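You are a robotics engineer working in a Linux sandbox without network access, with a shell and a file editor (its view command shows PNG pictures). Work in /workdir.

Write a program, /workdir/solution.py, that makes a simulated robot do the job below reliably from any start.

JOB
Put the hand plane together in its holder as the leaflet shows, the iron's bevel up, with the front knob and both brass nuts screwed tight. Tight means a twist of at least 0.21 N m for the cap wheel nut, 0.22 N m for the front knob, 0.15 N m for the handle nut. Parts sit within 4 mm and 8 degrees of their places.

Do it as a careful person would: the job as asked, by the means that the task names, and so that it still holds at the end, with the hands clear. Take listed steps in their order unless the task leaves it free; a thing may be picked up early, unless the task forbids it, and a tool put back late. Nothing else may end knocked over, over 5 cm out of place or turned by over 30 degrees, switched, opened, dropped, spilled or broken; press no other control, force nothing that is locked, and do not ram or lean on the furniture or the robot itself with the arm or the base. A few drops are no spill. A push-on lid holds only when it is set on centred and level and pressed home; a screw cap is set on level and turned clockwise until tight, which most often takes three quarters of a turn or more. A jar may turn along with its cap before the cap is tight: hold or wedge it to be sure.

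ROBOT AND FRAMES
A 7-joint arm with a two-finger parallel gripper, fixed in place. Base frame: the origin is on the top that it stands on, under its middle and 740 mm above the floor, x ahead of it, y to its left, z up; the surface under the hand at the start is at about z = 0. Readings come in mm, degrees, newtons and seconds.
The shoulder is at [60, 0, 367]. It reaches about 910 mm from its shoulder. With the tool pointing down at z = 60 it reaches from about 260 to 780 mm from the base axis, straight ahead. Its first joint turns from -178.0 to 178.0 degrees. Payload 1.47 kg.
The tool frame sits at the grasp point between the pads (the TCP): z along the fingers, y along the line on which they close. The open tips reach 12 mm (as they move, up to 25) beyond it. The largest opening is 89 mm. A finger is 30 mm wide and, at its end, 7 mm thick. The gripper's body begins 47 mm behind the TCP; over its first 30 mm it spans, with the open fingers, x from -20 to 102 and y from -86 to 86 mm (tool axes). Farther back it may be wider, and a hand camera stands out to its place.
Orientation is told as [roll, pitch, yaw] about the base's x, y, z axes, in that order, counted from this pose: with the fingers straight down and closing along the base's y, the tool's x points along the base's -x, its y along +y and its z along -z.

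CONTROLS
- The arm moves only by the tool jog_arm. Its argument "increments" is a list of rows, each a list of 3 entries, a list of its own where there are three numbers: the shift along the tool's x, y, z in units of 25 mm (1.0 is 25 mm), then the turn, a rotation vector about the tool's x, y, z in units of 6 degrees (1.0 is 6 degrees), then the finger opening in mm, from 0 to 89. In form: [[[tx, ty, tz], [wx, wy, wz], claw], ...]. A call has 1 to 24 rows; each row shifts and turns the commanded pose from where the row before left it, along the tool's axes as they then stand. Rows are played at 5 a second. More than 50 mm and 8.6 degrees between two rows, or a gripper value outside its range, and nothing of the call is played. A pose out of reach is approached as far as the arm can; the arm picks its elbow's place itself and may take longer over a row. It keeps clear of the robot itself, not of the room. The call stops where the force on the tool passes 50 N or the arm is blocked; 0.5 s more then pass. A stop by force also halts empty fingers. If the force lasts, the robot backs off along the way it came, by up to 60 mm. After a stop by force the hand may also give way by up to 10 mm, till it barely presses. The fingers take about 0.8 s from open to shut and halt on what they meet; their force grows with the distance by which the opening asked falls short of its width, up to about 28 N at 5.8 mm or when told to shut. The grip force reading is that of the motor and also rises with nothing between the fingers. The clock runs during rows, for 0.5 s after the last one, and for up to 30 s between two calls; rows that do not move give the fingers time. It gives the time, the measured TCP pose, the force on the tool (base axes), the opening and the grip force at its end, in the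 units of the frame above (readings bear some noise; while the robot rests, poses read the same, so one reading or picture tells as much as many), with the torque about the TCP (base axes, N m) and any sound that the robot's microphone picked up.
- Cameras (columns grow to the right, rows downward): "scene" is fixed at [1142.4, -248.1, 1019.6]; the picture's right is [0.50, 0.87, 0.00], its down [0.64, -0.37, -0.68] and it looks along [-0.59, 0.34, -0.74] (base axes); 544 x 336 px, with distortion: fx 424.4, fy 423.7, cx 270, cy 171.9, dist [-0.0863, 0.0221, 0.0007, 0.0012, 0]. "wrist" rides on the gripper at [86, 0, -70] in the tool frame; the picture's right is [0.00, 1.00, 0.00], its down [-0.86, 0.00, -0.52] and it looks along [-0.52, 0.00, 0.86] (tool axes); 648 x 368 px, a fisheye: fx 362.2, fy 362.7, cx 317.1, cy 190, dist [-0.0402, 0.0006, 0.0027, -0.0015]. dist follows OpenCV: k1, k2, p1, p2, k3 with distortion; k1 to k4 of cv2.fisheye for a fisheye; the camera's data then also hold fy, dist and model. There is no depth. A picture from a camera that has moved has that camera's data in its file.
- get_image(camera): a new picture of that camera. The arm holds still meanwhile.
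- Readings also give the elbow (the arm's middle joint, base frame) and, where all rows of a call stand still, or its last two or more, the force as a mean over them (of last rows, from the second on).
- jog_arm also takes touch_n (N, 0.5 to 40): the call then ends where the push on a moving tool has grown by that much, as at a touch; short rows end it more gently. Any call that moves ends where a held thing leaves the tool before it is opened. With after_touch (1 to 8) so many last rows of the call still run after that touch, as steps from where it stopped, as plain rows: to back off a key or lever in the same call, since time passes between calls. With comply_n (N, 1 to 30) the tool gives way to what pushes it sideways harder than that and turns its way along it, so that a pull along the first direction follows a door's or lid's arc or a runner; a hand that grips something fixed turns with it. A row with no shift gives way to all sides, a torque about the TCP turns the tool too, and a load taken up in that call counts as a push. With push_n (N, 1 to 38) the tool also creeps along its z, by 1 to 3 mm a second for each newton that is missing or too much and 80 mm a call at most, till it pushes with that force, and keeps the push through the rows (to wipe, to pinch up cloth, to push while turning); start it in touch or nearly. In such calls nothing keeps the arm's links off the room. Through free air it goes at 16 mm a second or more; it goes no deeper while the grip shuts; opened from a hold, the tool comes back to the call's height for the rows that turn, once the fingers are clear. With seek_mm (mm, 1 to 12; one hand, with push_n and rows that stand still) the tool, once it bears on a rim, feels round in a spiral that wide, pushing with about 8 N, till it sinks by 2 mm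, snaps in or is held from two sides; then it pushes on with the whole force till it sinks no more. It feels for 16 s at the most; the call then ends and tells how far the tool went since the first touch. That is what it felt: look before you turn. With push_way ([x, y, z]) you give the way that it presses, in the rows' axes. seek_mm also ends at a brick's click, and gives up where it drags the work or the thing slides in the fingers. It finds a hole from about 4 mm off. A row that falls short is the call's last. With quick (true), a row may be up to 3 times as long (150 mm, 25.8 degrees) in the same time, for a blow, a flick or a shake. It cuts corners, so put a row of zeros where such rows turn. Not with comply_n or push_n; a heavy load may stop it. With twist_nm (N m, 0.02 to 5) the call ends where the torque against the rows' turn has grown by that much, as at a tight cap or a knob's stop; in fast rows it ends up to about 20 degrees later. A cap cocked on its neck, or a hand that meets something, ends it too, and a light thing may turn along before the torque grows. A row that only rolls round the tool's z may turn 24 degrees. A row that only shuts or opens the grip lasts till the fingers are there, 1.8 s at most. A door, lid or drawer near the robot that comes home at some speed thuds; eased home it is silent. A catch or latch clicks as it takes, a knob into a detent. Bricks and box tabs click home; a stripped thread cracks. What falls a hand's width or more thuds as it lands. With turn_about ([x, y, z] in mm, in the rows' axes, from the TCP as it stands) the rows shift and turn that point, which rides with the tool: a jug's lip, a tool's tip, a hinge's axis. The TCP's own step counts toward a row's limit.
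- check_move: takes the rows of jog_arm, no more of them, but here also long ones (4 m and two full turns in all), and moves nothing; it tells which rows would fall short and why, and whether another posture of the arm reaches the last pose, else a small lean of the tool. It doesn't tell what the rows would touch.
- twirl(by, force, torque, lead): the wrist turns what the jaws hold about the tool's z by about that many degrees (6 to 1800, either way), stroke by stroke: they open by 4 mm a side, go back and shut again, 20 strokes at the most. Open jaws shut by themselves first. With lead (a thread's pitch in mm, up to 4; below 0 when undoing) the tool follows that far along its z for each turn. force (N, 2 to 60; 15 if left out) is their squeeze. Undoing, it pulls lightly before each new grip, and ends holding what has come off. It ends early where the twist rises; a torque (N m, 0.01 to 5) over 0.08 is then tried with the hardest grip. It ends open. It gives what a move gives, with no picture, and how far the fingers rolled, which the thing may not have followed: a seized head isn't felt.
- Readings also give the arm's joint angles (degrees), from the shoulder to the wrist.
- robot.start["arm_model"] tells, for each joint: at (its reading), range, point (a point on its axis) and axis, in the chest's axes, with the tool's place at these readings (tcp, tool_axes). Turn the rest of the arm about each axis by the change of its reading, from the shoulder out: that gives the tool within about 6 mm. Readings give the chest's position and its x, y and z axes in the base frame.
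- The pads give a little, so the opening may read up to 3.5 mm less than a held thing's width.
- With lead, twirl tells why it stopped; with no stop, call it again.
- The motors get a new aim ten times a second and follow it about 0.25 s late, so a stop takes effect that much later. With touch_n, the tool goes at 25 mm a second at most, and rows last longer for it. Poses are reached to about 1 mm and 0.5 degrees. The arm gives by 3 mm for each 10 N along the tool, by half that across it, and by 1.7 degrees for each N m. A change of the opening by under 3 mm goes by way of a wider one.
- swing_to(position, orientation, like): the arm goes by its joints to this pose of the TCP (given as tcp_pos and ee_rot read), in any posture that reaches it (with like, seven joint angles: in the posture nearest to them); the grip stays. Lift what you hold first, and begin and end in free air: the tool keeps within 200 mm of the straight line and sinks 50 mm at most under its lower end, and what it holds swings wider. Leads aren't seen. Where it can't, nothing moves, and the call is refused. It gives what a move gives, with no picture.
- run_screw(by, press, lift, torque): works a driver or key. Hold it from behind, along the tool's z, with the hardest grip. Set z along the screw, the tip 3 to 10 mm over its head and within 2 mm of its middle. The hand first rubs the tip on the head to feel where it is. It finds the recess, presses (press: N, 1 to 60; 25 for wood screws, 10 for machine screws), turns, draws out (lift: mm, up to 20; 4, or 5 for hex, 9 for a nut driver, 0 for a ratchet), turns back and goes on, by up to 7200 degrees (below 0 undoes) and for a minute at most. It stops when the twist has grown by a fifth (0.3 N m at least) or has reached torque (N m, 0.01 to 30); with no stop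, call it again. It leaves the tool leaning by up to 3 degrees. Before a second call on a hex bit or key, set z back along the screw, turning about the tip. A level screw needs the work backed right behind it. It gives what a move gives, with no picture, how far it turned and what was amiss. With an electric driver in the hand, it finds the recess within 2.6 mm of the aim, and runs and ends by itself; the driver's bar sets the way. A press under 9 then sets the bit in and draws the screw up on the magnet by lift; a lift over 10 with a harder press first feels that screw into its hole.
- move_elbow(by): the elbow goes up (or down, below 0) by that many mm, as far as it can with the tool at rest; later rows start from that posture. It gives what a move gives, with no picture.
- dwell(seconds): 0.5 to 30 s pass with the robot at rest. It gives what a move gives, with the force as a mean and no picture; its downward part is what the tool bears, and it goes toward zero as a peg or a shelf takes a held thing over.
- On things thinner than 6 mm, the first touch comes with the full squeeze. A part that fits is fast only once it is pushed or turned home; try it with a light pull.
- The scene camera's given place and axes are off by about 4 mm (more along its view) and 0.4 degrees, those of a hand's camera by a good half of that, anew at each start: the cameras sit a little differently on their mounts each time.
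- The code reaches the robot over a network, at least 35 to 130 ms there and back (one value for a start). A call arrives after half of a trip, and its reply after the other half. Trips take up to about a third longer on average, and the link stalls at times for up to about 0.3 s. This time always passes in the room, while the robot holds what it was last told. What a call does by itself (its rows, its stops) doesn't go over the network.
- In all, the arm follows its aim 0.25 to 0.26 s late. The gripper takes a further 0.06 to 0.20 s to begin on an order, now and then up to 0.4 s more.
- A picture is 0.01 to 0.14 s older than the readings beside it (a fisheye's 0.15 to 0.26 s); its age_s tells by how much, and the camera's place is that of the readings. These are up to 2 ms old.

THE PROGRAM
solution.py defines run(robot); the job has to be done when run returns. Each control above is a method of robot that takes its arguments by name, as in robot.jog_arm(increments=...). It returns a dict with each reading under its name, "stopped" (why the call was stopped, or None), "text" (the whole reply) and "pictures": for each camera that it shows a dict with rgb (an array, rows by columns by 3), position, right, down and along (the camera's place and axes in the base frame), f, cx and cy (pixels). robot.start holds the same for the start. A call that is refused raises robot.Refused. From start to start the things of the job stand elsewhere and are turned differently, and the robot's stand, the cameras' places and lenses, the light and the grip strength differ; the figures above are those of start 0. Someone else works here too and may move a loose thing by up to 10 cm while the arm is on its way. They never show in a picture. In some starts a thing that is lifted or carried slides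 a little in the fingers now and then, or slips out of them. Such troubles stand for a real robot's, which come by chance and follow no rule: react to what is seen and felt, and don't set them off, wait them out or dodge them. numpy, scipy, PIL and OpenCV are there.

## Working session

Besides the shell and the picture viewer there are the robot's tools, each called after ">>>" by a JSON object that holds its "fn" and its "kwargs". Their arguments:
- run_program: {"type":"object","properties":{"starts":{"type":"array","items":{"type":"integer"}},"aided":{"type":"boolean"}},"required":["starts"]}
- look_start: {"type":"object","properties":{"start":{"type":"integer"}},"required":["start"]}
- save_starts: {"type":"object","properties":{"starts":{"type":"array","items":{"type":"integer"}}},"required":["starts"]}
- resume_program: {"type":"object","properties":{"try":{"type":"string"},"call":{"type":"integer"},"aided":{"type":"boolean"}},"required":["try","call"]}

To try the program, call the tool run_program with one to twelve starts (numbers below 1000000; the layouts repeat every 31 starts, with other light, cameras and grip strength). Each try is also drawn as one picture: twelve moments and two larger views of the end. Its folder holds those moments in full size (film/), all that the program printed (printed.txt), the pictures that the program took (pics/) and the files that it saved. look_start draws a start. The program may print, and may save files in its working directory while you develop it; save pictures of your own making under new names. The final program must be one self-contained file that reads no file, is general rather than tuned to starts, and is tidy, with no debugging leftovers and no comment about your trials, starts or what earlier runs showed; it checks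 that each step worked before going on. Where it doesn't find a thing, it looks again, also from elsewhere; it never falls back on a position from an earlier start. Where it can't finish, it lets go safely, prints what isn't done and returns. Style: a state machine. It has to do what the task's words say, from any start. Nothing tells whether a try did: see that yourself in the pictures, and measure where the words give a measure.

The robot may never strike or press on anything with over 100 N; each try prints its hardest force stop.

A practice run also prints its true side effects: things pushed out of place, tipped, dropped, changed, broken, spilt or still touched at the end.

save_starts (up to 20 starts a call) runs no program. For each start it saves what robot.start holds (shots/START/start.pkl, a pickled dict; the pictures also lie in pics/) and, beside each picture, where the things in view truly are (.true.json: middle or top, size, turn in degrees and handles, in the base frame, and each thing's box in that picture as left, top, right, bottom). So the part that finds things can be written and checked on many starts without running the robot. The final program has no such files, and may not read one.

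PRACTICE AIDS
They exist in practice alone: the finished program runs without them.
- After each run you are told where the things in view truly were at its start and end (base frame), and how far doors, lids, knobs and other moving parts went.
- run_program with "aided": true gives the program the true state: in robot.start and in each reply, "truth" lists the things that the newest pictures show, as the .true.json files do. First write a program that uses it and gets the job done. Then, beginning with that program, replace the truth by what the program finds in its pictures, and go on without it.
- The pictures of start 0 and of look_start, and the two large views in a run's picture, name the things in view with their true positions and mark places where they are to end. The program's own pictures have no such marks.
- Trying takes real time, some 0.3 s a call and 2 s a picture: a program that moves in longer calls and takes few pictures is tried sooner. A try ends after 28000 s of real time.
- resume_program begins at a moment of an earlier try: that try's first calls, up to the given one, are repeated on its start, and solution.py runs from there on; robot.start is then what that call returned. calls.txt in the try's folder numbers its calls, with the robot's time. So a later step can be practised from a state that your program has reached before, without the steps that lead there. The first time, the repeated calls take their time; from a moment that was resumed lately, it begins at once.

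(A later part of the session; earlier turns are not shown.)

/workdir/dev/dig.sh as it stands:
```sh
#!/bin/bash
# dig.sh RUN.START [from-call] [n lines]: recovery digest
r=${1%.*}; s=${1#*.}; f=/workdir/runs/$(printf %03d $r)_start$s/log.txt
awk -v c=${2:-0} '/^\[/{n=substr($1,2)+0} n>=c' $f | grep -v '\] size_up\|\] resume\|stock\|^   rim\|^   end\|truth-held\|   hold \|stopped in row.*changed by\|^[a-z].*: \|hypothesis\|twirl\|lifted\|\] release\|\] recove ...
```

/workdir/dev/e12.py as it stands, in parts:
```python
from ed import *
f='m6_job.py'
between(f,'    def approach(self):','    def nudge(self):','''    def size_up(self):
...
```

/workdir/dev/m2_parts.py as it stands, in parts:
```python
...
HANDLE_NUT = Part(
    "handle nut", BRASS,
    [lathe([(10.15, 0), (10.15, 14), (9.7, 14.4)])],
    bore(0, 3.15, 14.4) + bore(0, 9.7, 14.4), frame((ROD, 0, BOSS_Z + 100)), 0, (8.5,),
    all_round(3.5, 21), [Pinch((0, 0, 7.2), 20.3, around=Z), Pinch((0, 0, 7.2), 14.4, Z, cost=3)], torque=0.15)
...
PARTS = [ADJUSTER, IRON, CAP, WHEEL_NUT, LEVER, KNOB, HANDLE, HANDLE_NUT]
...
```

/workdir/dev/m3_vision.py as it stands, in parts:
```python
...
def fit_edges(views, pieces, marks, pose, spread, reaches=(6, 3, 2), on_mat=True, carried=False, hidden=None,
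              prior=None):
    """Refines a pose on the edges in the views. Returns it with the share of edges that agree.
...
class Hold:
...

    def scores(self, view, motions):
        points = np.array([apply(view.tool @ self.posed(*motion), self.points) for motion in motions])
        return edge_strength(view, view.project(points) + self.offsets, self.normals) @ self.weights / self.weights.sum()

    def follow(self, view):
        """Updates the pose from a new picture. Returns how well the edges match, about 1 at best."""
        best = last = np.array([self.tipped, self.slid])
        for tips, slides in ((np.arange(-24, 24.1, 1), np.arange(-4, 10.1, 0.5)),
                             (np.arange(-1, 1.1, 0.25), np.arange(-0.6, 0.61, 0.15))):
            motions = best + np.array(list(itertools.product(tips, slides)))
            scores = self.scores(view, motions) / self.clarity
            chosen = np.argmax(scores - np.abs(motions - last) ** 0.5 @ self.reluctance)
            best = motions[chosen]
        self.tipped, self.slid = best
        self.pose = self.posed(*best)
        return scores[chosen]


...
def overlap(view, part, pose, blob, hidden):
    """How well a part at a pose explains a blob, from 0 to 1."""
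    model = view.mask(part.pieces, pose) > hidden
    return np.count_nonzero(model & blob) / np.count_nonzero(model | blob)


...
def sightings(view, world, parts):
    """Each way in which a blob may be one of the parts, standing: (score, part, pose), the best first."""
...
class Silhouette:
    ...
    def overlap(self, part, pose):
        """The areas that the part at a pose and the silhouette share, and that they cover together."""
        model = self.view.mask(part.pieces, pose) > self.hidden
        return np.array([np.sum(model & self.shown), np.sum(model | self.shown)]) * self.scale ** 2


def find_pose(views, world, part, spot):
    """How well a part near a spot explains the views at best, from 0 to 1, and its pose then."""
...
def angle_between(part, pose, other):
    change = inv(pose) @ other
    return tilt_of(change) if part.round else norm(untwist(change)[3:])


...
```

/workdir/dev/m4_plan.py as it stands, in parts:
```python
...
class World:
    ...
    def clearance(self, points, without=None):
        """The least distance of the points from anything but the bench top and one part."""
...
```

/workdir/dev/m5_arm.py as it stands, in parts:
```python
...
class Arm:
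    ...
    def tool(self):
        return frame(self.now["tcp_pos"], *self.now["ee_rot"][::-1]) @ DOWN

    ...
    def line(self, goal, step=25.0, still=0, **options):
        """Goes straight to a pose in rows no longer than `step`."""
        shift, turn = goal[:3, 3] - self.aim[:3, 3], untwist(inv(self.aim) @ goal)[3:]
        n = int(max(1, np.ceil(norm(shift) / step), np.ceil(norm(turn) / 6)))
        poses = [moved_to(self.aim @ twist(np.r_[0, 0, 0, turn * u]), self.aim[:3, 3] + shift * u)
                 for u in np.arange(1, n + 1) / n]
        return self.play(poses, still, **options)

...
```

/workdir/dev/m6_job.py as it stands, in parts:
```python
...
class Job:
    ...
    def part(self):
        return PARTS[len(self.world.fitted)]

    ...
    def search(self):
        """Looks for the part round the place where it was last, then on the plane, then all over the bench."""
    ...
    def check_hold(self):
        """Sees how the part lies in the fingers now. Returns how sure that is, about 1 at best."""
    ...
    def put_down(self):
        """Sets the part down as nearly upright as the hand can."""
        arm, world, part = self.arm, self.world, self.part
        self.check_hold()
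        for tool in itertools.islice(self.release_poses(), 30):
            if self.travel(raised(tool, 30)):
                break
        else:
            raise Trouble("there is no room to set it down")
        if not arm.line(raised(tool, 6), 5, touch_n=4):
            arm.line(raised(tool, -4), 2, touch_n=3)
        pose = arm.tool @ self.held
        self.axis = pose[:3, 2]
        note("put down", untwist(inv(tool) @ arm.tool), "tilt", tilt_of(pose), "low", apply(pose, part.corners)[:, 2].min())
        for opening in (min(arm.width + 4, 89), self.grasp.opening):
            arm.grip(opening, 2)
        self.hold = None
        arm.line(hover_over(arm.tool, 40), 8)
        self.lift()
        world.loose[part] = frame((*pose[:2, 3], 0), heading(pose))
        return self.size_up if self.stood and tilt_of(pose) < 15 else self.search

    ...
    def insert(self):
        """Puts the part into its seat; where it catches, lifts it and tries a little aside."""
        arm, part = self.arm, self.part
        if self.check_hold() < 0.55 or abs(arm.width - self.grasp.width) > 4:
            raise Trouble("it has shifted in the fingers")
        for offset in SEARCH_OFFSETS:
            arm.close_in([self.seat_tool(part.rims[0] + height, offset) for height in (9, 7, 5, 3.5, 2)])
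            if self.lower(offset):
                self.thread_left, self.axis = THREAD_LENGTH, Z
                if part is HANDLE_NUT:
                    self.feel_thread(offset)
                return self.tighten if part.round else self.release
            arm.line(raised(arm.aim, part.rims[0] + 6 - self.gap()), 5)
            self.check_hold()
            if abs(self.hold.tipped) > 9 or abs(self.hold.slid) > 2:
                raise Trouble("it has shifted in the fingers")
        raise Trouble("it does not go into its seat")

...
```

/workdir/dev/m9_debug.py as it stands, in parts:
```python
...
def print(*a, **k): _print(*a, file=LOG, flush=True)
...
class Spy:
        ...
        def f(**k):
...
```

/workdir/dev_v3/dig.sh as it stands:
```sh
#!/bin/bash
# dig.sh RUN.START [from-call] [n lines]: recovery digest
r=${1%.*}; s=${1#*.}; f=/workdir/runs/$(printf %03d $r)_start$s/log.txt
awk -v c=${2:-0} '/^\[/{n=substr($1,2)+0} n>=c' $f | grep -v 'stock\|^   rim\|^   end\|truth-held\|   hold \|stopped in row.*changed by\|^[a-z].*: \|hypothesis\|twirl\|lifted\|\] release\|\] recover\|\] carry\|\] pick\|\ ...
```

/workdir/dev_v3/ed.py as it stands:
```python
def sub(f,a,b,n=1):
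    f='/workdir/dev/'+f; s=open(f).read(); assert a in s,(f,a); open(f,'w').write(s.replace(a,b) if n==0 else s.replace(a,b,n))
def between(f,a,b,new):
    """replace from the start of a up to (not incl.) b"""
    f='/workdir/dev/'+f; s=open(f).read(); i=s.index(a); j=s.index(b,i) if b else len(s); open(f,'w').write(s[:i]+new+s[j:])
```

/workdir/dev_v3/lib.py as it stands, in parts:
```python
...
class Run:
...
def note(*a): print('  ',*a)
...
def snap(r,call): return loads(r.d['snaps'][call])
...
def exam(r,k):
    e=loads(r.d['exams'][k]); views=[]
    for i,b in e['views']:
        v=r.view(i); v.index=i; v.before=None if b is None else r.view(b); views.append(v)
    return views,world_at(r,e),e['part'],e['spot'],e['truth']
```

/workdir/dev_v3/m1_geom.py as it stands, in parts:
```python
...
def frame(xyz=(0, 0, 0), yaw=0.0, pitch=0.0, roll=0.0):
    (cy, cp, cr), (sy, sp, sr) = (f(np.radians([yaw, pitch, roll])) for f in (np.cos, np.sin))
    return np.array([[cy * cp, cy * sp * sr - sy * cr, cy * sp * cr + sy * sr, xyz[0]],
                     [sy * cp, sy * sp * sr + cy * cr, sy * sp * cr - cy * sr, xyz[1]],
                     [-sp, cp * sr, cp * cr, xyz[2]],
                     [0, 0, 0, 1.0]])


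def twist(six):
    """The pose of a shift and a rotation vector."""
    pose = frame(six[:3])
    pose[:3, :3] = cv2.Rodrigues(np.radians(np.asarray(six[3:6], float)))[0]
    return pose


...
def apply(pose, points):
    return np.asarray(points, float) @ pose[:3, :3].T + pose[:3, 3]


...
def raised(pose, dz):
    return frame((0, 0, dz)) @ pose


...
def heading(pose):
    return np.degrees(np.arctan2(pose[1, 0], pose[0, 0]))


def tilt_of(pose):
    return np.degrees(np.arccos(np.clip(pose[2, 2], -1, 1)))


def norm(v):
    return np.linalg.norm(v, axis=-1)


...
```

View /workdir/pics/o.png

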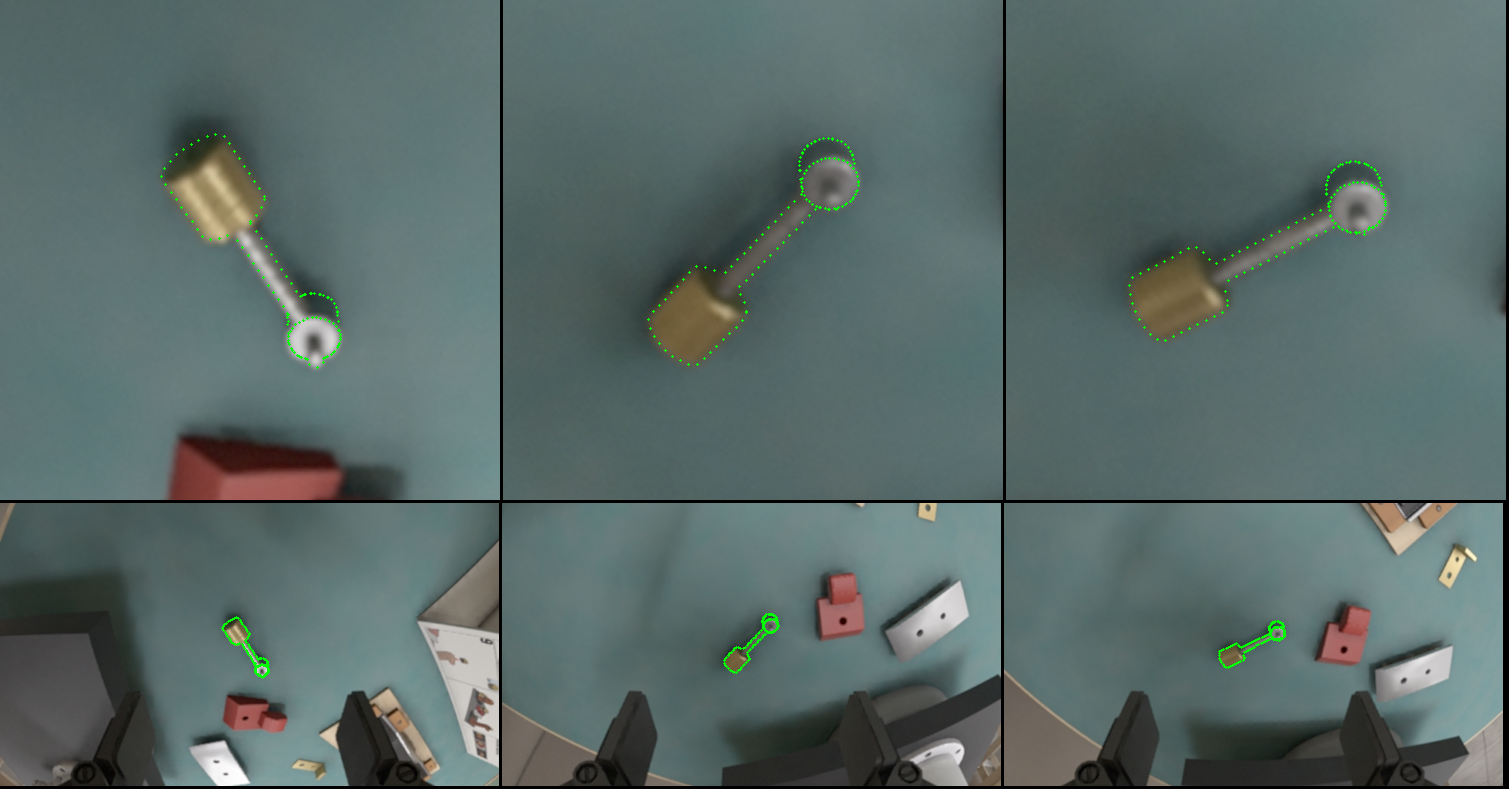

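```bash
cd /workdir/dev; cp -r /workdir/dev /workdir/dev_v4; cat > t13.py <<'E'
from lib import *
import lib
for n in sys.argv[1:]:
  r=Run(n)
  for k in range(len(r.d['exams'])):
    views,w,p,spot,t=exam(r,k); H=[]
    lib.note=lambda *a:H.append(a[0]); t0=time.time()
    sc,pose=find_pose(views,w,p,spot)
    if pose is None: print(n,k,p.name,'none'); continue
    bad=t and (norm(apply(pose,p.middle)-t['centre'])>3.5 or min(abs(tilt_of(pose)-t['tilt']),abs(180-tilt_of(pose)-t['tilt']) if p is HANDLE_NUT else 99)>6)
    print(n,k,p.name[-8:],'%.2f'%sc,apply(pose,p.middle).round(0),'%.0f %.0f'%(heading(pose),tilt_of(pose)),(t['centre'],t['yaw'],t['tilt']) if bad else '','%.1fs'%(time.time()-t0),'BAD' if bad else '')
E
python3 - <<'E'
from ed import *
between('m3_vision.py','    rough, found = [], []\n','def angle_between','''    def judged(pose):
        pose, share = fit_edges(views, part.pieces, part.marks, pose, (3, 3, 3, 8, 8, 0 if part.round else 8),
                                (4, 3, 2, 2), on_mat=False)
        both, either = sum(shape.overlap(part, pose) for shape in shapes)
        points = apply(pose, part.skin[::4])
        afloat = max(min(points[:, 2].min(), world.clearance(points)) - 2, -points[:, 2].min() - 2, 0)
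        note("   hypothesis tilt %.0f yaw %.0f low %.1f share %.2f iou %.2f" % (tilt_of(pose), heading(pose), apply(pose, part.corners)[:, 2].min(), share, both / either), apply(pose, part.middle))
        return 0.5 * share + 0.5 * both / either - 0.02 * afloat + 0.02 * (tilt_of(pose) < 45), pose

    rough = []
    for turn, place in zip(turns.as_rotvec(degrees=True), places):
        pose = twist(np.r_[place, turn]) @ frame(-centre)
        if len(rough) < 6 and all(angle_between(part, pose, other) > 30 for other in rough):
            rough.append(pose)
    for view in views[-2:]:
        rough += [pose for _, _, pose in sightings(view, world, [part]) if norm((apply(pose, centre) - spot)[:2]) < 15][:1]
    found = max(map(judged, rough), key=lambda f: f[0])
    tips = [frame(centre) @ twist(np.r_[0, 0, 0, angle * axis]) @ frame(-centre) for axis in (X, Y) for angle in (-16, 16)]
    return max([found] + [judged(found[1] @ tip) for tip in tips], key=lambda f: f[0])


''')
E
(python3 t13.py 27.26 27.12 27.14 27.15 27.17 27.19 25.6 25.8 > /tmp/a.txt &  python3 t13.py 25.7 25.11 25.12 25.13 > /tmp/b.txt; wait); cat /tmp/a.txt /tmp/b.txt | cut -c1-110
```

```text
27.26 0 adjuster 0.87 [241. 145.  10.] 120 3  2.0s 
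27.26 1 adjuster 0.81 [ 243. -392.    8.] -110 92  2.0s 
27.26 2 adjuster 0.79 [ 244. -391.    8.] -110 93  1.8s 
27.12 0 ont knob 0.94 [524. 131.  17.] -121 80  1.6s 
27.12 1 ont knob 0.99 [531. 111.  27.] -28 0  1.9s 
27.12 2 e handle 0.82 [599.  71.  13.] -3 90  2.0s 
27.12 3 e handle 0.85 [561.  14.  51.] 27 0  2.3s 
27.14 0 heel nut 0.87 [330. 271.  12.] -99 66  1.6s 
27.14 1 heel nut 0.95 [392. 241.  14.] 163 1  1.6s 
27.15 0 heel nut 0.96 [325. 295.  14.] 0 1  1.6s 
27.15 1 e handle 0.90 [751. 424.  50.] -85 0  2.3s 
27.15 2 ndle nut 0.93 [640. 283.   8.] -0 3  1.4s 
27.17 0 ever cap 0.98 [191. 435.  12.] -13 2 ([191.0, 435.0, 10.0], -13.0, 12) 1.5s BAD
27.17 1 ndle nut 0.92 [557. 297.   7.] 49 1  1.4s 
27.19 0 adjuster 0.79 [469. 177.  10.] 147 1  1.9s 
27.19 1 adjuster 0.77 [469. 177.  10.] 148 1  1.9s 
27.19 2 adjuster 0.81 [540.  40.  10.] 147 4  1.9s 
25.6 0 ane iron 0.86 [ 18. 259.  16.] -6 0  1.2s 
25.6 1 ane iron 0.95 [ 19. 231.  10.] -5 19  1.1s 
25.6 2 ane iron 0.84 [ 19. 231.  11.] 175 19  1.3s 
25.6 3 ane iron 0.94 [ 19. 231.  10.] -5 19  1.2s 
25.6 4 ane iron 0.94 [ 20. 231.  11.] -5 19  1.2s 
25.6 5 ane iron 0.96 [ 19. 231.  10.] -5 19  1.2s 
25.8 0 adjuster 0.84 [394. 250.  10.] -39 1  1.9s 
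25.8 1 adjuster 0.85 [394. 250.  10.] -39 2  1.8s 
25.8 2 adjuster 0.82 [394. 250.  10.] -39 2  3.8s 
25.8 3 adjuster 0.83 [394. 250.  10.] -39 1  2.0s 
25.8 4 adjuster 0.84 [394. 250.  10.] -39 4  2.1s 
25.8 5 adjuster 0.81 [394. 250.  10.] -39 0  4.1s 
25.8 6 adjuster 0.84 [394. 250.  10.] -39 1  2.1s 
25.8 7 adjuster 0.81 [451. 214.  11.] -38 1  2.0s 
25.8 8 adjuster 0.83 [450. 214.  10.] -38 3  2.0s 
25.8 9 adjuster 0.81 [452. 216.  10.] -38 1  1.9s 
25.8 10 adjuster 0.81 [453. 217.  11.] -38 2  1.9s 
25.7 0 th lever 0.91 [ 627. -395.   10.] -50 0  1.6s 
25.7 1 ont knob 0.16 [ 532. -185.   27.] -38 26 ([122.0, -252.0, 17.0], 103.0, 80) 2.5s BAD
25.7 2 ont knob 0.94 [ 122. -252.   17.] 115 80  1.9s 
25.7 3 ont knob 0.99 [ 264. -417.   26.] -0 0  1.8s 
25.7 4 ont knob 0.88 [420. -67.  53.] 138 0  3.5s 
25.7 5 e handle 0.74 [ 452. -273.   13.] -71 89  4.5s 
25.7 6 e handle 0.74 [ 451. -273.   13.] -73 90  4.1s 
25.7 7 e handle 0.74 [ 450. -272.   13.] -74 89  4.4s 
25.7 8 e handle 0.91 [ 388. -333.   51.] -74 0  2.7s 
25.7 9 ndle nut 0.30 [ 534. -178.   17.] -5 69 ([-2531.0, -1844.0, -730.0], -177.0, 90) 2.6s BAD
25.7 10 ndle nut 0.00 [415.  -7.  36.] -75 141 ([-2531.0, -1844.0, -730.0], -177.0, 90) 2.8s BAD
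25.7 11 ndle nut -0.02 [417.  -3.  31.] -131 140 ([-2531.0, -1844.0, -730.0], -177.0, 90) 2.4s BAD
25.7 12 ndle nut 0.20 [ 408. -100.   32.] -74 118 ([-2531.0, -1844.0, -730.0], -177.0, 90) 2.6s BAD
25.11 0 th lever 0.91 [471. 141.  10.] -74 1  1.5s 
25.11 1 ont knob 0.98 [450. 162.  27.] -0 0  3.4s 
25.11 2 ont knob 0.86 [395. 250.  53.] 133 0  3.3s 
25.11 3 e handle 0.83 [580. 161.  20.] -4 99  4.3s 
25.11 4 e handle 0.82 [581. 166.  21.] -3 99  4.1s 
25.11 5 e handle 0.92 [529.  66.  51.] 27 0  2.3s 
25.11 6 ndle nut 0.88 [671.  34.  11.] 49 89  1.4s 
25.11 7 ndle nut 0.94 [559.  38.   8.] -101 1  1.4s 
25.12 0 adjuster 0.84 [356. 158.  10.] -82 1  2.0s 
25.12 1 adjuster 0.83 [356. 158.  10.] -82 2  2.1s 
25.12 2 adjuster 0.84 [356. 158.  10.] -82 5  2.0s 
25.12 3 adjuster 0.83 [356. 158.  10.] -82 1  2.1s 
25.12 4 adjuster 0.86 [356. 158.  10.] -82 1  2.1s 
25.12 5 adjuster 0.84 [356. 158.  10.] -82 1  2.0s 
25.12 6 adjuster 0.83 [356. 158.  10.] -82 0  2.0s 
25.12 7 adjuster 0.83 [356. 158.  10.] -82 1  2.0s 
25.12 8 adjuster 0.83 [356. 158.  11.] -82 2  2.1s 
25.12 9 adjuster 0.82 [356. 158.  10.] -82 1  2.1s 
25.12 10 adjuster 0.80 [356. 158.  10.] -82 1  2.2s 
25.12 11 adjuster 0.83 [356. 158.  10.] -82 1  2.1s 
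25.12 12 adjuster 0.83 [356. 158.  10.] -82 1  2.0s 
25.12 13 adjuster 0.83 [356. 158.  10.] -82 4  2.0s 
25.12 14 adjuster 0.83 [356. 158.  10.] -82 2  2.1s 
25.12 15 adjuster 0.83 [356. 158.  11.] -82 1  2.0s 
25.12 16 adjuster 0.82 [356. 158.  10.] -82 2  2.0s 
25.12 17 adjuster 0.84 [412. 137.  10.] -52 2  2.0s 
25.12 18 adjuster 0.86 [412. 137.  10.] -52 2  2.0s 
25.12 19 adjuster 0.84 [412. 137.  10.] -52 1  2.0s 
25.12 20 adjuster 0.84 [412. 137.  10.] -52 1  2.0s 
25.12 21 adjuster 0.86 [412. 137.  11.] -52 1  2.1s 
25.12 22 adjuster 0.85 [412. 137.  11.] -52 3  2.0s 
25.12 23 adjuster 0.83 [412. 137.  10.] -52 1  2.0s 
25.13 0 th lever 0.95 [374. -93.  10.] -137 1  1.4s 
25.13 1 ont knob 0.99 [ 472. -138.   27.] -0 0  1.8s 
25.13 2 ont knob 0.86 [421.  74.  53.] 114 1  3.3s 
25.13 3 e handle 0.87 [ 455. -246.   50.] 144 0  2.7s 
25.13 4 ndle nut 0.23 [537. -40.  11.] 23 75 ([652.0, -132.0, 8.0], -22.0, 180) 2.5s BAD
25.13 5 ndle nut 0.93 [ 652. -133.    8.] -0 2  1.4s 
```

```bash
cd /workdir/dev; for s in 12 14 15 17 19; do echo "== $s"; grep -B9 -A1 'TROUBLE' ../runs/027_start$s/log.txt | grep -v 'hypothesis\|stock\|^[a-z].*: \|twirl' | cut -c1-150; done
```

```text
== 12
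[255 t=559 v65] pick mouth lever
   located [470.74 140.97] -101.71 0.99
   gripped 22.20 27.50 [0.7, 0.2, 1.5] [-0.14  0.42 -0.19  0.1  -0.   -0.01]
      truth mouth lever [471.0, 141.0, 10.0] -101.0 0 [0.0, 20.0]
   lifted 22.20 [0.1, -0.6, -1.1]
[262 t=568 v67] carry mouth lever
[264 t=574 v67] insert mouth lever
      truth-held [  1.8  -0.  -13.4] yaw 1 tilt 0/0
   hold -14.00 10.60 match 0.48 width 22.20 gap 13.03
   TROUBLE insert mouth lever it has shifted in the fingers
--
[316 t=646 v81] size_up front knob
[316 t=646 v81] approach front knob
   grasp True w 38 lean 0.00 cost 0.00 stood True
      truth front knob [603.0, 99.0, 27.0] -132.0 0 [0.0, 53.0]
   located [602.5   98.72] 0.00 0.97
[319 t=648 v82] pick front knob
      truth front knob [515.0, 133.0, 26.0] -106.0 96 [0.0, 52.0]
   located [602.58  98.56] 0.00 0.00
   TROUBLE pick front knob it does not lie where it was seen
--
[433 t=998 v106] pick plane handle
   located [797.45 281.16] -94.12 0.63
   gripped 57.70 27.70 [0.2, -0.9, 2.7] [ 0.62 -0.75 -0.35  0.28  0.4  -0.21]
      truth plane handle [798.0, 281.0, 50.0] -94.0 0 [0.0, 100.0]
   lifted 57.70 [1.2, 0.1, -0.7]
[446 t=1014 v108] put_down plane handle
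      truth-held [ 1.4 -0.4 -0.1] yaw -0 tilt 0/0
   hold 0.00 0.00 match 1.01 width 57.70 gap 26.12
    #449 stopped stopped in row 10: the held thing left the tool; the commanded pose is now the measured one
   TROUBLE put_down plane handle the arm was stopped on its way (stopped in row 10: the held thing left the tool; the commanded pose is now the measur
== 14
[200 t=337 v54] approach cap wheel nut
   grasp True w 30 lean 0.00 cost 0.00 stood True
      truth cap wheel nut [330.0, 271.0, 12.0] -10.0 65 [-9.0, 34.0]
[203 t=338 v55] size_up cap wheel nut
[203 t=338 v55] approach cap wheel nut
   grasp True w 30 lean 0.00 cost 0.00 stood True
   located [323.7  266.85] 0.00 0.33
   TROUBLE approach cap wheel nut it does not lie where it was seen
== 15
[173 t=281 v48] size_up cap wheel nut
[173 t=281 v48] approach cap wheel nut
   grasp True w 30 lean 0.00 cost 0.00 stood True
      truth cap wheel nut [376.0, 286.0, 14.0] -169.0 0 [0.0, 28.0]
   located [376.07 286.57] 0.00 0.95
[176 t=283 v49] pick cap wheel nut
      truth cap wheel nut [325.0, 295.0, 14.0] -168.0 0 [0.0, 28.0]
   located [376.12 286.34] 0.00 0.00
   TROUBLE pick cap wheel nut it does not lie where it was seen
--
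      truth handle nut [681.0, 145.0, 8.0] 8.0 0 [0.0, 15.0]
   located [681.31 144.62] 0.00 0.96
[437 t=1003 v104] pick handle nut
   located [681.54 144.94] 0.00 0.83
   gripped 20.80 19.50 [-0.1, -0.3, 1.9] [-0.11  0.34 -0.25 -0.1  -0.    0.2 ]
   lifted 20.80 [-0.2, -0.2, -0.7]
[446 t=1014 v106] carry handle nut
    #448 stopped stopped in row 10: the held thing left the tool; the commanded pose is now the measured one
   TROUBLE carry handle nut the arm was stopped on its way (stopped in row 10: the held thing left the tool; the commanded pose is now the measured on
== 17
[132 t=208 v39] approach lever cap
   grasp True w 24 lean 6.00 cost 0.00 stood True
   located [187.2  434.62] -12.88 0.93
[135 t=213 v40] pick lever cap
   located [187.24 434.64] -13.04 0.82
   gripped 24.10 26.60 [0.0, -0.1, 0.5] [ 0.39 -0.11  0.32  0.09 -0.1   0.06]
    #143 stopped stopped in row 9: the held thing left the tool; the commanded pose is now the measured one
   TROUBLE pick lever cap the hand was stopped in lifting (stopped in row 9: the held thing left the tool; the commanded pose is now the measured one)
--
   located [497.77 189.61] -0.10 0.99
[486 t=1018 v111] pick handle nut
   located [497.66 189.55] -0.10 0.94
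   gripped 20.60 26.70 [-0.4, 0.0, 0.1] [-0.84  0.25 -0.15  0.2   0.1  -0.  ]
      truth handle nut [498.0, 190.0, 8.0] 13.0 0 [0.0, 15.0]
   lifted 20.60 [-0.7, -1.0, -0.2]
[495 t=1029 v113] carry handle nut
    #496 jog_arm {} t: 1036.8 | tcp_pos: [565.6, 318.9, 188.7] | ee_rot: [-0.1, -0.1, -166.5] | moment: [0.0, 0.0, -0.01] | gripper_width: 0.2 | heard
   TROUBLE carry handle nut the arm was stopped on its way (stopped in row 24: the held thing left the tool; the commanded pose is now the measured on
== 19
      truth depth adjuster [389.0, 154.0, 10.0] 151.0 0 [0.0, 21.0]
[41 t=81 v15] approach depth adjuster
   grasp True w 18 lean 14.00 cost 0.00 stood True
   located [389.59 154.2 ] 150.99 0.86
[45 t=88 v16] pick depth adjuster
   located [389.29 154.04] 150.98 0.80
   gripped 0.00 19.80 [-0.5, 0.0, -0.4] [-0.06 -0.44  0.34  0.02  0.1  -0.31]
   TROUBLE pick depth adjuster the fingers did not close on it
--
    #451 stopped stopped in row 17: the force on the tool changed b
    #452 stopped stopped in row 3: the force on the tool changed by
    #453 stopped stopped in row 3: the force on the tool changed by
    #454 stopped stopped in row 19: the force on the tool changed b
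   rim 10 [  6.25 -12.24  46.95] [-2.4, -5.9, 1.8]
      truth-held [ -4.5  -1.4 -17.9] yaw 0 tilt 4/2
   hold 14.75 2.10 match 0.69 width 23.90 gap 43.35
      truth-held [ -0.6  -1.  -13.3] yaw -0 tilt 3/11
   hold 14.25 2.10 match 0.71 width 23.90 gap 113.10
   TROUBLE insert plane handle it has shifted in the fingers
```

```bash
cd /workdir/dev; cat > t22.py <<'E'
from lib import *
r=Run(sys.argv[1]); name=sys.argv[2]; last=None
for i,v in enumerate(r.d['views']):
    t=v['truth'].get(name)
    k=t and (t['centre'],t['tilt'])
    if k!=last: print(i,v['call'],v['state'],k, np.round(v['tool'][:3,3])); last=k
E
python3 t22.py 27.14 'cap wheel nut' | head -5; python3 t22.py 27.14 'lever cap' | head -4;  ./dig.sh 27.14 125 22; sed -n '/size_up plane handle/,/TROUBLE/p' ../runs/027_start19/log.txt | cut -c1-140
```

```text
0 4 find_holder depth adjuster ([414.0, 293.0, 14.0], 0) [444. 128. 349.]
22 73 inspect depth adjuster ([330.0, 271.0, 12.0], 65) [512. 333. 227.]
62 231 put_down cap wheel nut ([330.0, 270.0, 58.0], 65) [322. 267.  73.]
63 242 search cap wheel nut ([392.0, 241.0, 14.0], 0) [386. 218. 228.]
70 265 insert cap wheel nut ([418.0, 400.0, 77.0], 0) [418. 400. 106.]
0 4 find_holder depth adjuster ([247.0, 458.0, 10.0], 12) [444. 128. 349.]
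41 142 pick lever cap ([247.0, 459.0, 10.0], 12) [237. 459.  26.]
42 144 put_down lever cap ([248.0, 459.0, 55.0], 12) [237. 459.  71.]
43 156 size_up lever cap ([542.0, 40.0, 10.0], 12) [544.  36. 113.]
[127 t=213 v39] approach lever cap
   grasp False w 43.60 lean 0.00 cost 0.00 stood True
   located [247.24 458.39] -1.00 0.92
   located [247.04 458.38] -1.35 0.85
   gripped 44.10 28.00 [0.1, -0.1, -0.3] [-0.25  0.29 -0.16 -0.1  -0.1   0.15]
      truth lever cap [247.0, 459.0, 10.0] -1.0 12 [-14.0, 35.0]
[143 t=235 v42] put_down lever cap
   put down [-1.14 -0.65 -0.6   0.2  -0.2  -0.3 ] tilt 0.28 low 0.43
      truth lever cap [542.0, 40.0, 10.0] 29.0 12 [-14.0, 35.0]
[159 t=267 v45] approach lever cap
   grasp True w 24 lean 6.00 cost 0.00 stood True
   located [541.78  40.12] 28.82 0.88
   located [541.47  40.24] 28.79 0.88
   gripped 24.10 27.70 [0.1, 0.2, -0.1] [ 0.05  0.09 -0.12  0.02 -0.1  -0.21]
[175 t=301 v48] insert lever cap
      truth lever cap [429.0, 401.0, 37.0] 0.0 0 [20.0, 55.0]
   seated [-0.97  0.81  0.3   0.06  0.78  0.14] 0.71 3
[200 t=337 v54] approach cap wheel nut
   grasp True w 30 lean 0.00 cost 0.00 stood True
      truth cap wheel nut [330.0, 271.0, 12.0] -10.0 65 [-9.0, 34.0]
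[203 t=338 v55] approach cap wheel nut
   grasp True w 30 lean 0.00 cost 0.00 stood True
[424 t=997 v101] size_up plane handle
      truth plane handle [561.0, 270.0, 50.0] 12.0 0 [0.0, 100.0]
   stock handle nut 0.91 plane handle 0.83 plane handle 0.80- plane handle 0.63- plane handle 0.58-
[429 t=1006 v103] approach plane handle
   grasp True w 24 lean 0.00 cost 0.00 stood True
   stock handle nut 0.91 plane handle 0.86 plane handle 0.69-
   located [560.56 270.17] 11.74 0.76
[432 t=1010 v104] pick plane handle
   located [561.01 270.24] 12.09 0.71
   gripped 23.70 23.30 [0.3, -0.3, 0.7] [-0.04  0.08 -0.29 -0.   -0.3  -0.01]
   lifted 23.70 [0.7, -0.2, -0.4]
[440 t=1021 v106] carry plane handle
[442 t=1025 v106] insert plane handle
      truth-held [ -1.7  -1.2 -15.8] yaw 0 tilt 3/1
   hold 7.25 -2.20 match 0.69 width 23.70 gap 122.24
   rim 108.50 [  0.32  -1.58 102.47] [0.0, -4.7, 0.8]
      truth-held [ -2.2  -3.2 -17.5] yaw 0 tilt 4/0
   hold 3.00 -2.20 match 0.46 width 25.40 gap 102.89
    #451 stopped stopped in row 17: the force on the tool changed b
    #452 stopped stopped in row 3: the force on the tool changed by
    #453 stopped stopped in row 3: the force on the tool changed by
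    #454 stopped stopped in row 19: the force on the tool changed b
   rim 10 [  6.25 -12.24  46.95] [-2.4, -5.9, 1.8]
      truth-held [ -4.5  -1.4 -17.9] yaw 0 tilt 4/2
   hold 14.75 2.10 match 0.69 width 23.90 gap 43.35
      truth-held [ -0.6  -1.  -13.3] yaw -0 tilt 3/11
   hold 14.25 2.10 match 0.71 width 23.90 gap 113.10
   TROUBLE insert plane handle it has shifted in the fingers
[466 t=1061 v111] size_up plane handle
      truth plane handle [485.0, 212.0, 50.0] -3.0 0 [0.0, 100.0]
   stock handle nut 0.92 handle nut 0.91- plane handle 0.84 plane handle 0.83- plane handle 0.60- plane handle 0.59-
[472 t=1077 v113] approach plane handle
   grasp True w 24 lean 0.00 cost 0.00 stood True
   stock plane handle 0.88 plane handle 0.66-
   located [484.97 212.41] -2.87 0.75
[475 t=1081 v114] pick plane handle
   located [484.88 212.37] -2.57 0.72
   gripped 23.80 24.40 [0.4, 0.1, 0.0] [ 0.09  0.09 -0.29  0.   -0.3   0.13]
      truth plane handle [484.0, 213.0, 50.0] -3.0 0 [0.0, 100.0]
   lifted 23.80 [-0.1, -0.6, 0.1]
[485 t=1094 v116] carry plane handle
[486 t=1098 v116] insert plane handle
      truth-held [-0.5 -0.2 -0.4] yaw -0 tilt 0/0
   hold 0.00 0.00 match 0.98 width 23.80 gap 124.41
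   rim 108.50 [ -0.12   0.12 103.6 ] [0.6, 0.8, -2.1]
      truth-held [-0.9  0.2  0.4] yaw -0 tilt 0/0
   hold 0.00 0.00 match 0.96 width 23.80 gap 103.60
   rim 10 [ 0.22 -0.02  4.29] [1.4, 0.9, 0.2]
      truth-held [-1.4 -0.  -0.3] yaw 0 tilt 0/0
   hold 0.00 0.35 match 0.75 width 23.80 gap 3.94
   end [ 0.32  0.04 -0.26] [-1.5, 0.5, 3.1]
      truth-held [-0.5 -0.   0.3] yaw -0 tilt 0/0
   hold 0.00 0.35 match 0.73 width 23.80 gap -0.26
[499 t=1116 v120] release plane handle
[501 t=1119 v120] inspect plane handle
      truth plane handle [556.0, 400.0, 68.0] 0.0 0 [18.0, 118.0]
   seated [ 0.52  0.16  0.76  0.16 -0.47  0.06] 0.63 3
[516 t=1141 v123] size_up handle nut
[516 t=1141 v123] approach handle nut
   grasp True w 21 lean 0.00 cost 0.00 stood True
      truth handle nut [623.0, 149.0, 8.0] 29.0 0 [0.0, 15.0]
   stock handle nut 0.92
   located [622.9  148.61] 0.00 0.93
[519 t=1144 v124] pick handle nut
   located [622.55 148.93] 0.00 0.84
   gripped 20.70 24.30 [0.7, -0.4, 0.0] [-0.38  0.28 -0.35  0.2   0.1  -0.  ]
      truth handle nut [622.0, 149.0, 8.0] 29.0 0 [0.0, 15.0]
   lifted 20.70 [0.3, 0.6, 0.1]
[530 t=1157 v126] carry handle nut
[531 t=1161 v126] insert handle nut
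      truth-held [-0.1 -0.2  0.3] yaw 28 tilt 0/0
   hold 0.00 0.00 match 0.94 width 20.70 gap 21.50
   rim 8.50 [-0.11  0.26  5.9 ] [-2.0, 1.5, 1.5]
      truth-held [ 0.1 -0.2 -0.1] yaw 29 tilt 0/0
   hold 0.00 0.00 match 1.01 width 20.70 gap 5.90
    #541 stopped stopped in row 7: the force on the tool changed by
      truth-held [ 0.1 -0.2 -0.1] yaw 29 tilt 0/0
   hold 0.00 0.00 match 1.00 width 20.70 gap 5.90
[542 t=1171 v129] tighten handle nut
    #543 twirl {'by': 200, 'force': 15, 'torque': 0.18, 'lead': 1.0} t: 1187.2 | tcp_pos: [556.2, 400.4, 151.6] | ee_rot: [0.0, 0.2, 69.9] |
    #550 twirl {'by': 1800, 'force': 15, 'torque': 0.18, 'lead': 1.0} t: 1261.2 | tcp_pos: [556.0, 399.8, 150.4] | ee_rot: [-0.2, -0.4, 39.5
    #557 twirl {'by': 1800, 'force': 15, 'torque': 0.18, 'lead': 1.0} t: 1333.1 | tcp_pos: [556.2, 399.7, 147.1] | ee_rot: [0.4, 0.8, 113.1]
    #559 twirl {'by': 40, 'force': 15, 'torque': 0.22499999999999998, 'lead': 1.0} t: 1341.1 | tcp_pos: [556.0, 400.2, 146.9] | ee_rot: [0.2
   turned 2173.00
[559 t=1341 v129] release handle nut
[561 t=1344 v129] inspect handle nut
      truth handle nut [556.0, 400.0, 125.0] 47.0 0 [118.0, 133.0]
   seated [-0.27  0.02  0.01 -0.1   0.1   0.  ] 0.82 3
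The plane is assembled.
END calls 570 t 1355.4 pictures 132 cpu 50
FITTED 8 troubles 2
```

```bash
cd /workdir/dev; cat > t23.py <<'E'
import glob,re,numpy as np
rows=[]
for f in sorted(glob.glob('/workdir/runs/02[2-9]_start*/log.txt')+glob.glob('/workdir/runs/03*_start*/log.txt')):
    L=open(f).read().split('\n')
    for i,l in enumerate(L):
        m=re.match(r'\[(\d+) t=\d+ v(\d+)\] (insert|put_down) (.*)',l)
        if m and 'truth-held' in L[i+1] and ' hold ' in L[i+2]:
            e=np.array(re.search(r'\[(.*)\]',L[i+1]).group(1).split(),float); h=L[i+2].split()
            rows.append((f.split('/')[3],m.group(1),m.group(2),m.group(3),m.group(4),np.linalg.norm(e),float(h[1]),float(h[2]),float(h[4])))
for r in rows:
    if r[8]<0.85 or r[5]>3 or abs(r[7])>1 or abs(r[6])>2: print(*r[:5],'err %.1f tip %.1f slid %.1f match %.2f'%r[5:])
print(len(rows))
E
python3 t23.py; python3 t22.py 27.14 'depth adjuster' | head -3
```

```text
022_start10 117 34 insert lever cap err 4.1 tip -5.5 slid 1.0 match 0.90
022_start10 231 59 insert front knob err 2.9 tip -0.8 slid 3.4 match 0.88
022_start4 73 22 put_down plane iron err 2.5 tip 9.0 slid 1.9 match 1.05
022_start5 248 62 insert plane handle err 6.8 tip 0.0 slid 6.8 match 0.92
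022_start9 43 14 insert depth adjuster err 1.9 tip -2.5 slid 1.1 match 0.90
022_start9 234 61 insert plane handle err 7.2 tip 0.0 slid 6.3 match 0.96
023_start18 86 26 put_down depth adjuster err 0.8 tip -5.2 slid -1.5 match 1.21
023_start18 154 41 insert depth adjuster err 6.2 tip 0.0 slid 0.0 match 0.99
023_start18 187 49 put_down depth adjuster err 6.3 tip 16.2 slid -0.1 match 0.80
023_start2 93 28 put_down depth adjuster err 1.5 tip 0.0 slid 0.0 match 0.83
023_start2 419 105 put_down cap wheel nut err 16.9 tip 0.0 slid 0.0 match 0.93
024_start18 582 76 put_down cap wheel nut err 17.1 tip 0.0 slid 0.0 match 0.88
025_start13 117 33 put_down plane iron err 7.5 tip 0.0 slid 5.5 match 0.76
027_start12 102 30 insert plane iron err 11.2 tip -12.2 slid 0.7 match 0.91
027_start12 143 42 insert lever cap err 3.5 tip -3.0 slid 0.0 match 0.89
027_start12 264 67 insert mouth lever err 13.5 tip -14.0 slid 10.6 match 0.48
027_start12 267 68 put_down mouth lever err 1.0 tip -1.5 slid 15.9 match 0.97
027_start15 403 96 insert plane handle err 4.0 tip 0.0 slid 3.1 match 0.96
027_start19 128 36 insert depth adjuster err 0.9 tip -2.2 slid 0.0 match 0.99
027_start19 442 106 insert plane handle err 15.9 tip 7.2 slid -2.2 match 0.69
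027_start19 459 110 put_down plane handle err 13.6 tip 14.2 slid 2.1 match 0.73
027_start26 64 22 put_down depth adjuster err 3.2 tip 5.0 slid 1.6 match 0.92
027_start6 120 36 put_down plane iron err 2.2 tip 2.8 slid 0.0 match 0.88
225
0 4 find_holder depth adjuster ([307.0, 243.0, 10.0], 0) [444. 128. 349.]
17 52 pick depth adjuster ([306.0, 243.0, 10.0], 0) [314. 259.  30.]
18 56 insert depth adjuster ([480.0, 401.0, 50.0], 0) [497. 401.  69.]
```

```bash
cd /workdir/dev; python3 - <<'E'
from ed import *
sub('m3_vision.py','np.arange(-4, 10.1, 0.5)','np.arange(-4, 24.1, 0.5)')
sub('m6_job.py','self.check_hold() < 0.55 or','self.check_hold() < 0.78 or')
E
cat > t24.py <<'E'
from lib import *
for n,c,v in (('27.19',442,106),('27.12',264,67),('27.12',102,30),('25.13',117,33),('27.15',403,96)):
    r=Run(n); d=snap(r,c); h=d['job']['hold']; view=r.view(v); t0=time.time(); m=h.follow(view)
    p=PARTS[len(d['world']['fitted'])]; t=r.d['views'][v]['truth'][p.name]
    print(n,p.name,h.tipped,h.slid,m,np.array(t['centre'])-apply(view.tool@h.pose,p.middle),time.time()-t0)
E
python3 t24.py; ./dig.sh 27.14 30 14
```

```text
27.19 plane handle 0.75 18.2 0.7978934300212795 [-1.52 -0.86  2.43] 0.3238370418548584
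27.12 mouth lever 0.0 16.0 1.004712232912586 [1.82 0.04 2.57] 0.17363762855529785
27.12 plane iron -12.25 0.6500000000000001 0.9095331871472956 [-0.86 -0.24 -0.45] 0.278944730758667
25.13 plane iron 19.75 14.8 0.9101725552104092 [ 6.88 -7.82 13.62] 0.11971855163574219
27.15 plane handle 0.0 3.1500000000000004 0.9586882735890228 [-0.54  0.38 -0.75] 0.25612854957580566
      truth depth adjuster [307.0, 243.0, 10.0] 65.0 0 [0.0, 21.0]
[40 t=78 v15] approach depth adjuster
   grasp True w 18 lean 14.00 cost 0.00 stood True
   located [307.09 242.59] 64.26 0.81
   located [307.28 242.49] 64.32 0.70
   gripped 17.80 28.00 [0.4, 0.9, 0.6] [-0.67  0.88 -0.03  0.21  0.1   0.02]
      truth depth adjuster [306.0, 243.0, 10.0] 64.0 0 [0.0, 21.0]
[55 t=110 v18] insert depth adjuster
      truth depth adjuster [480.0, 399.0, 22.0] 0.0 0 [12.0, 33.0]
   seated [ 0.44 -0.31  0.66  0.2   0.52  0.17] 0.65 3
      truth plane iron [125.0, 329.0, 16.0] 3.0 0 [14.0, 19.0]
[84 t=152 v27] approach plane iron
   grasp True w 51 lean 0.00 cost 0.00 stood True
   located [124.87 329.18] 2.30 0.97
```

```bash
cd /workdir/dev; python3 - <<'E'
from ed import *
sub('m6_job.py','''        if self.check_hold() < 0.78 or abs(arm.width - self.grasp.width) > 4:
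''','''        if self.check_hold() < 0.78 or self.hold.shifted(14, 8) or abs(arm.width - self.grasp.width) > 4:
''')
sub('m6_job.py','''            if abs(self.hold.tipped) > 9 or abs(self.hold.slid) > 2:
''','''            if self.hold.shifted(9, 2):
''')
sub('m3_vision.py','''    def scores(self, view, motions):''','''    def shifted(self, tipped, slid):
        return abs(self.tipped) > tipped or abs(self.slid) > slid

    def scores(self, view, motions):''')
sub('m6_job.py','arm.line(raised(tool, -4), 2, touch_n=3)','arm.line(raised(tool, -4 - abs(self.hold.slid)), 2, touch_n=3)')
E
./build.py maxt=8
```

```text
built 2003 lines
```

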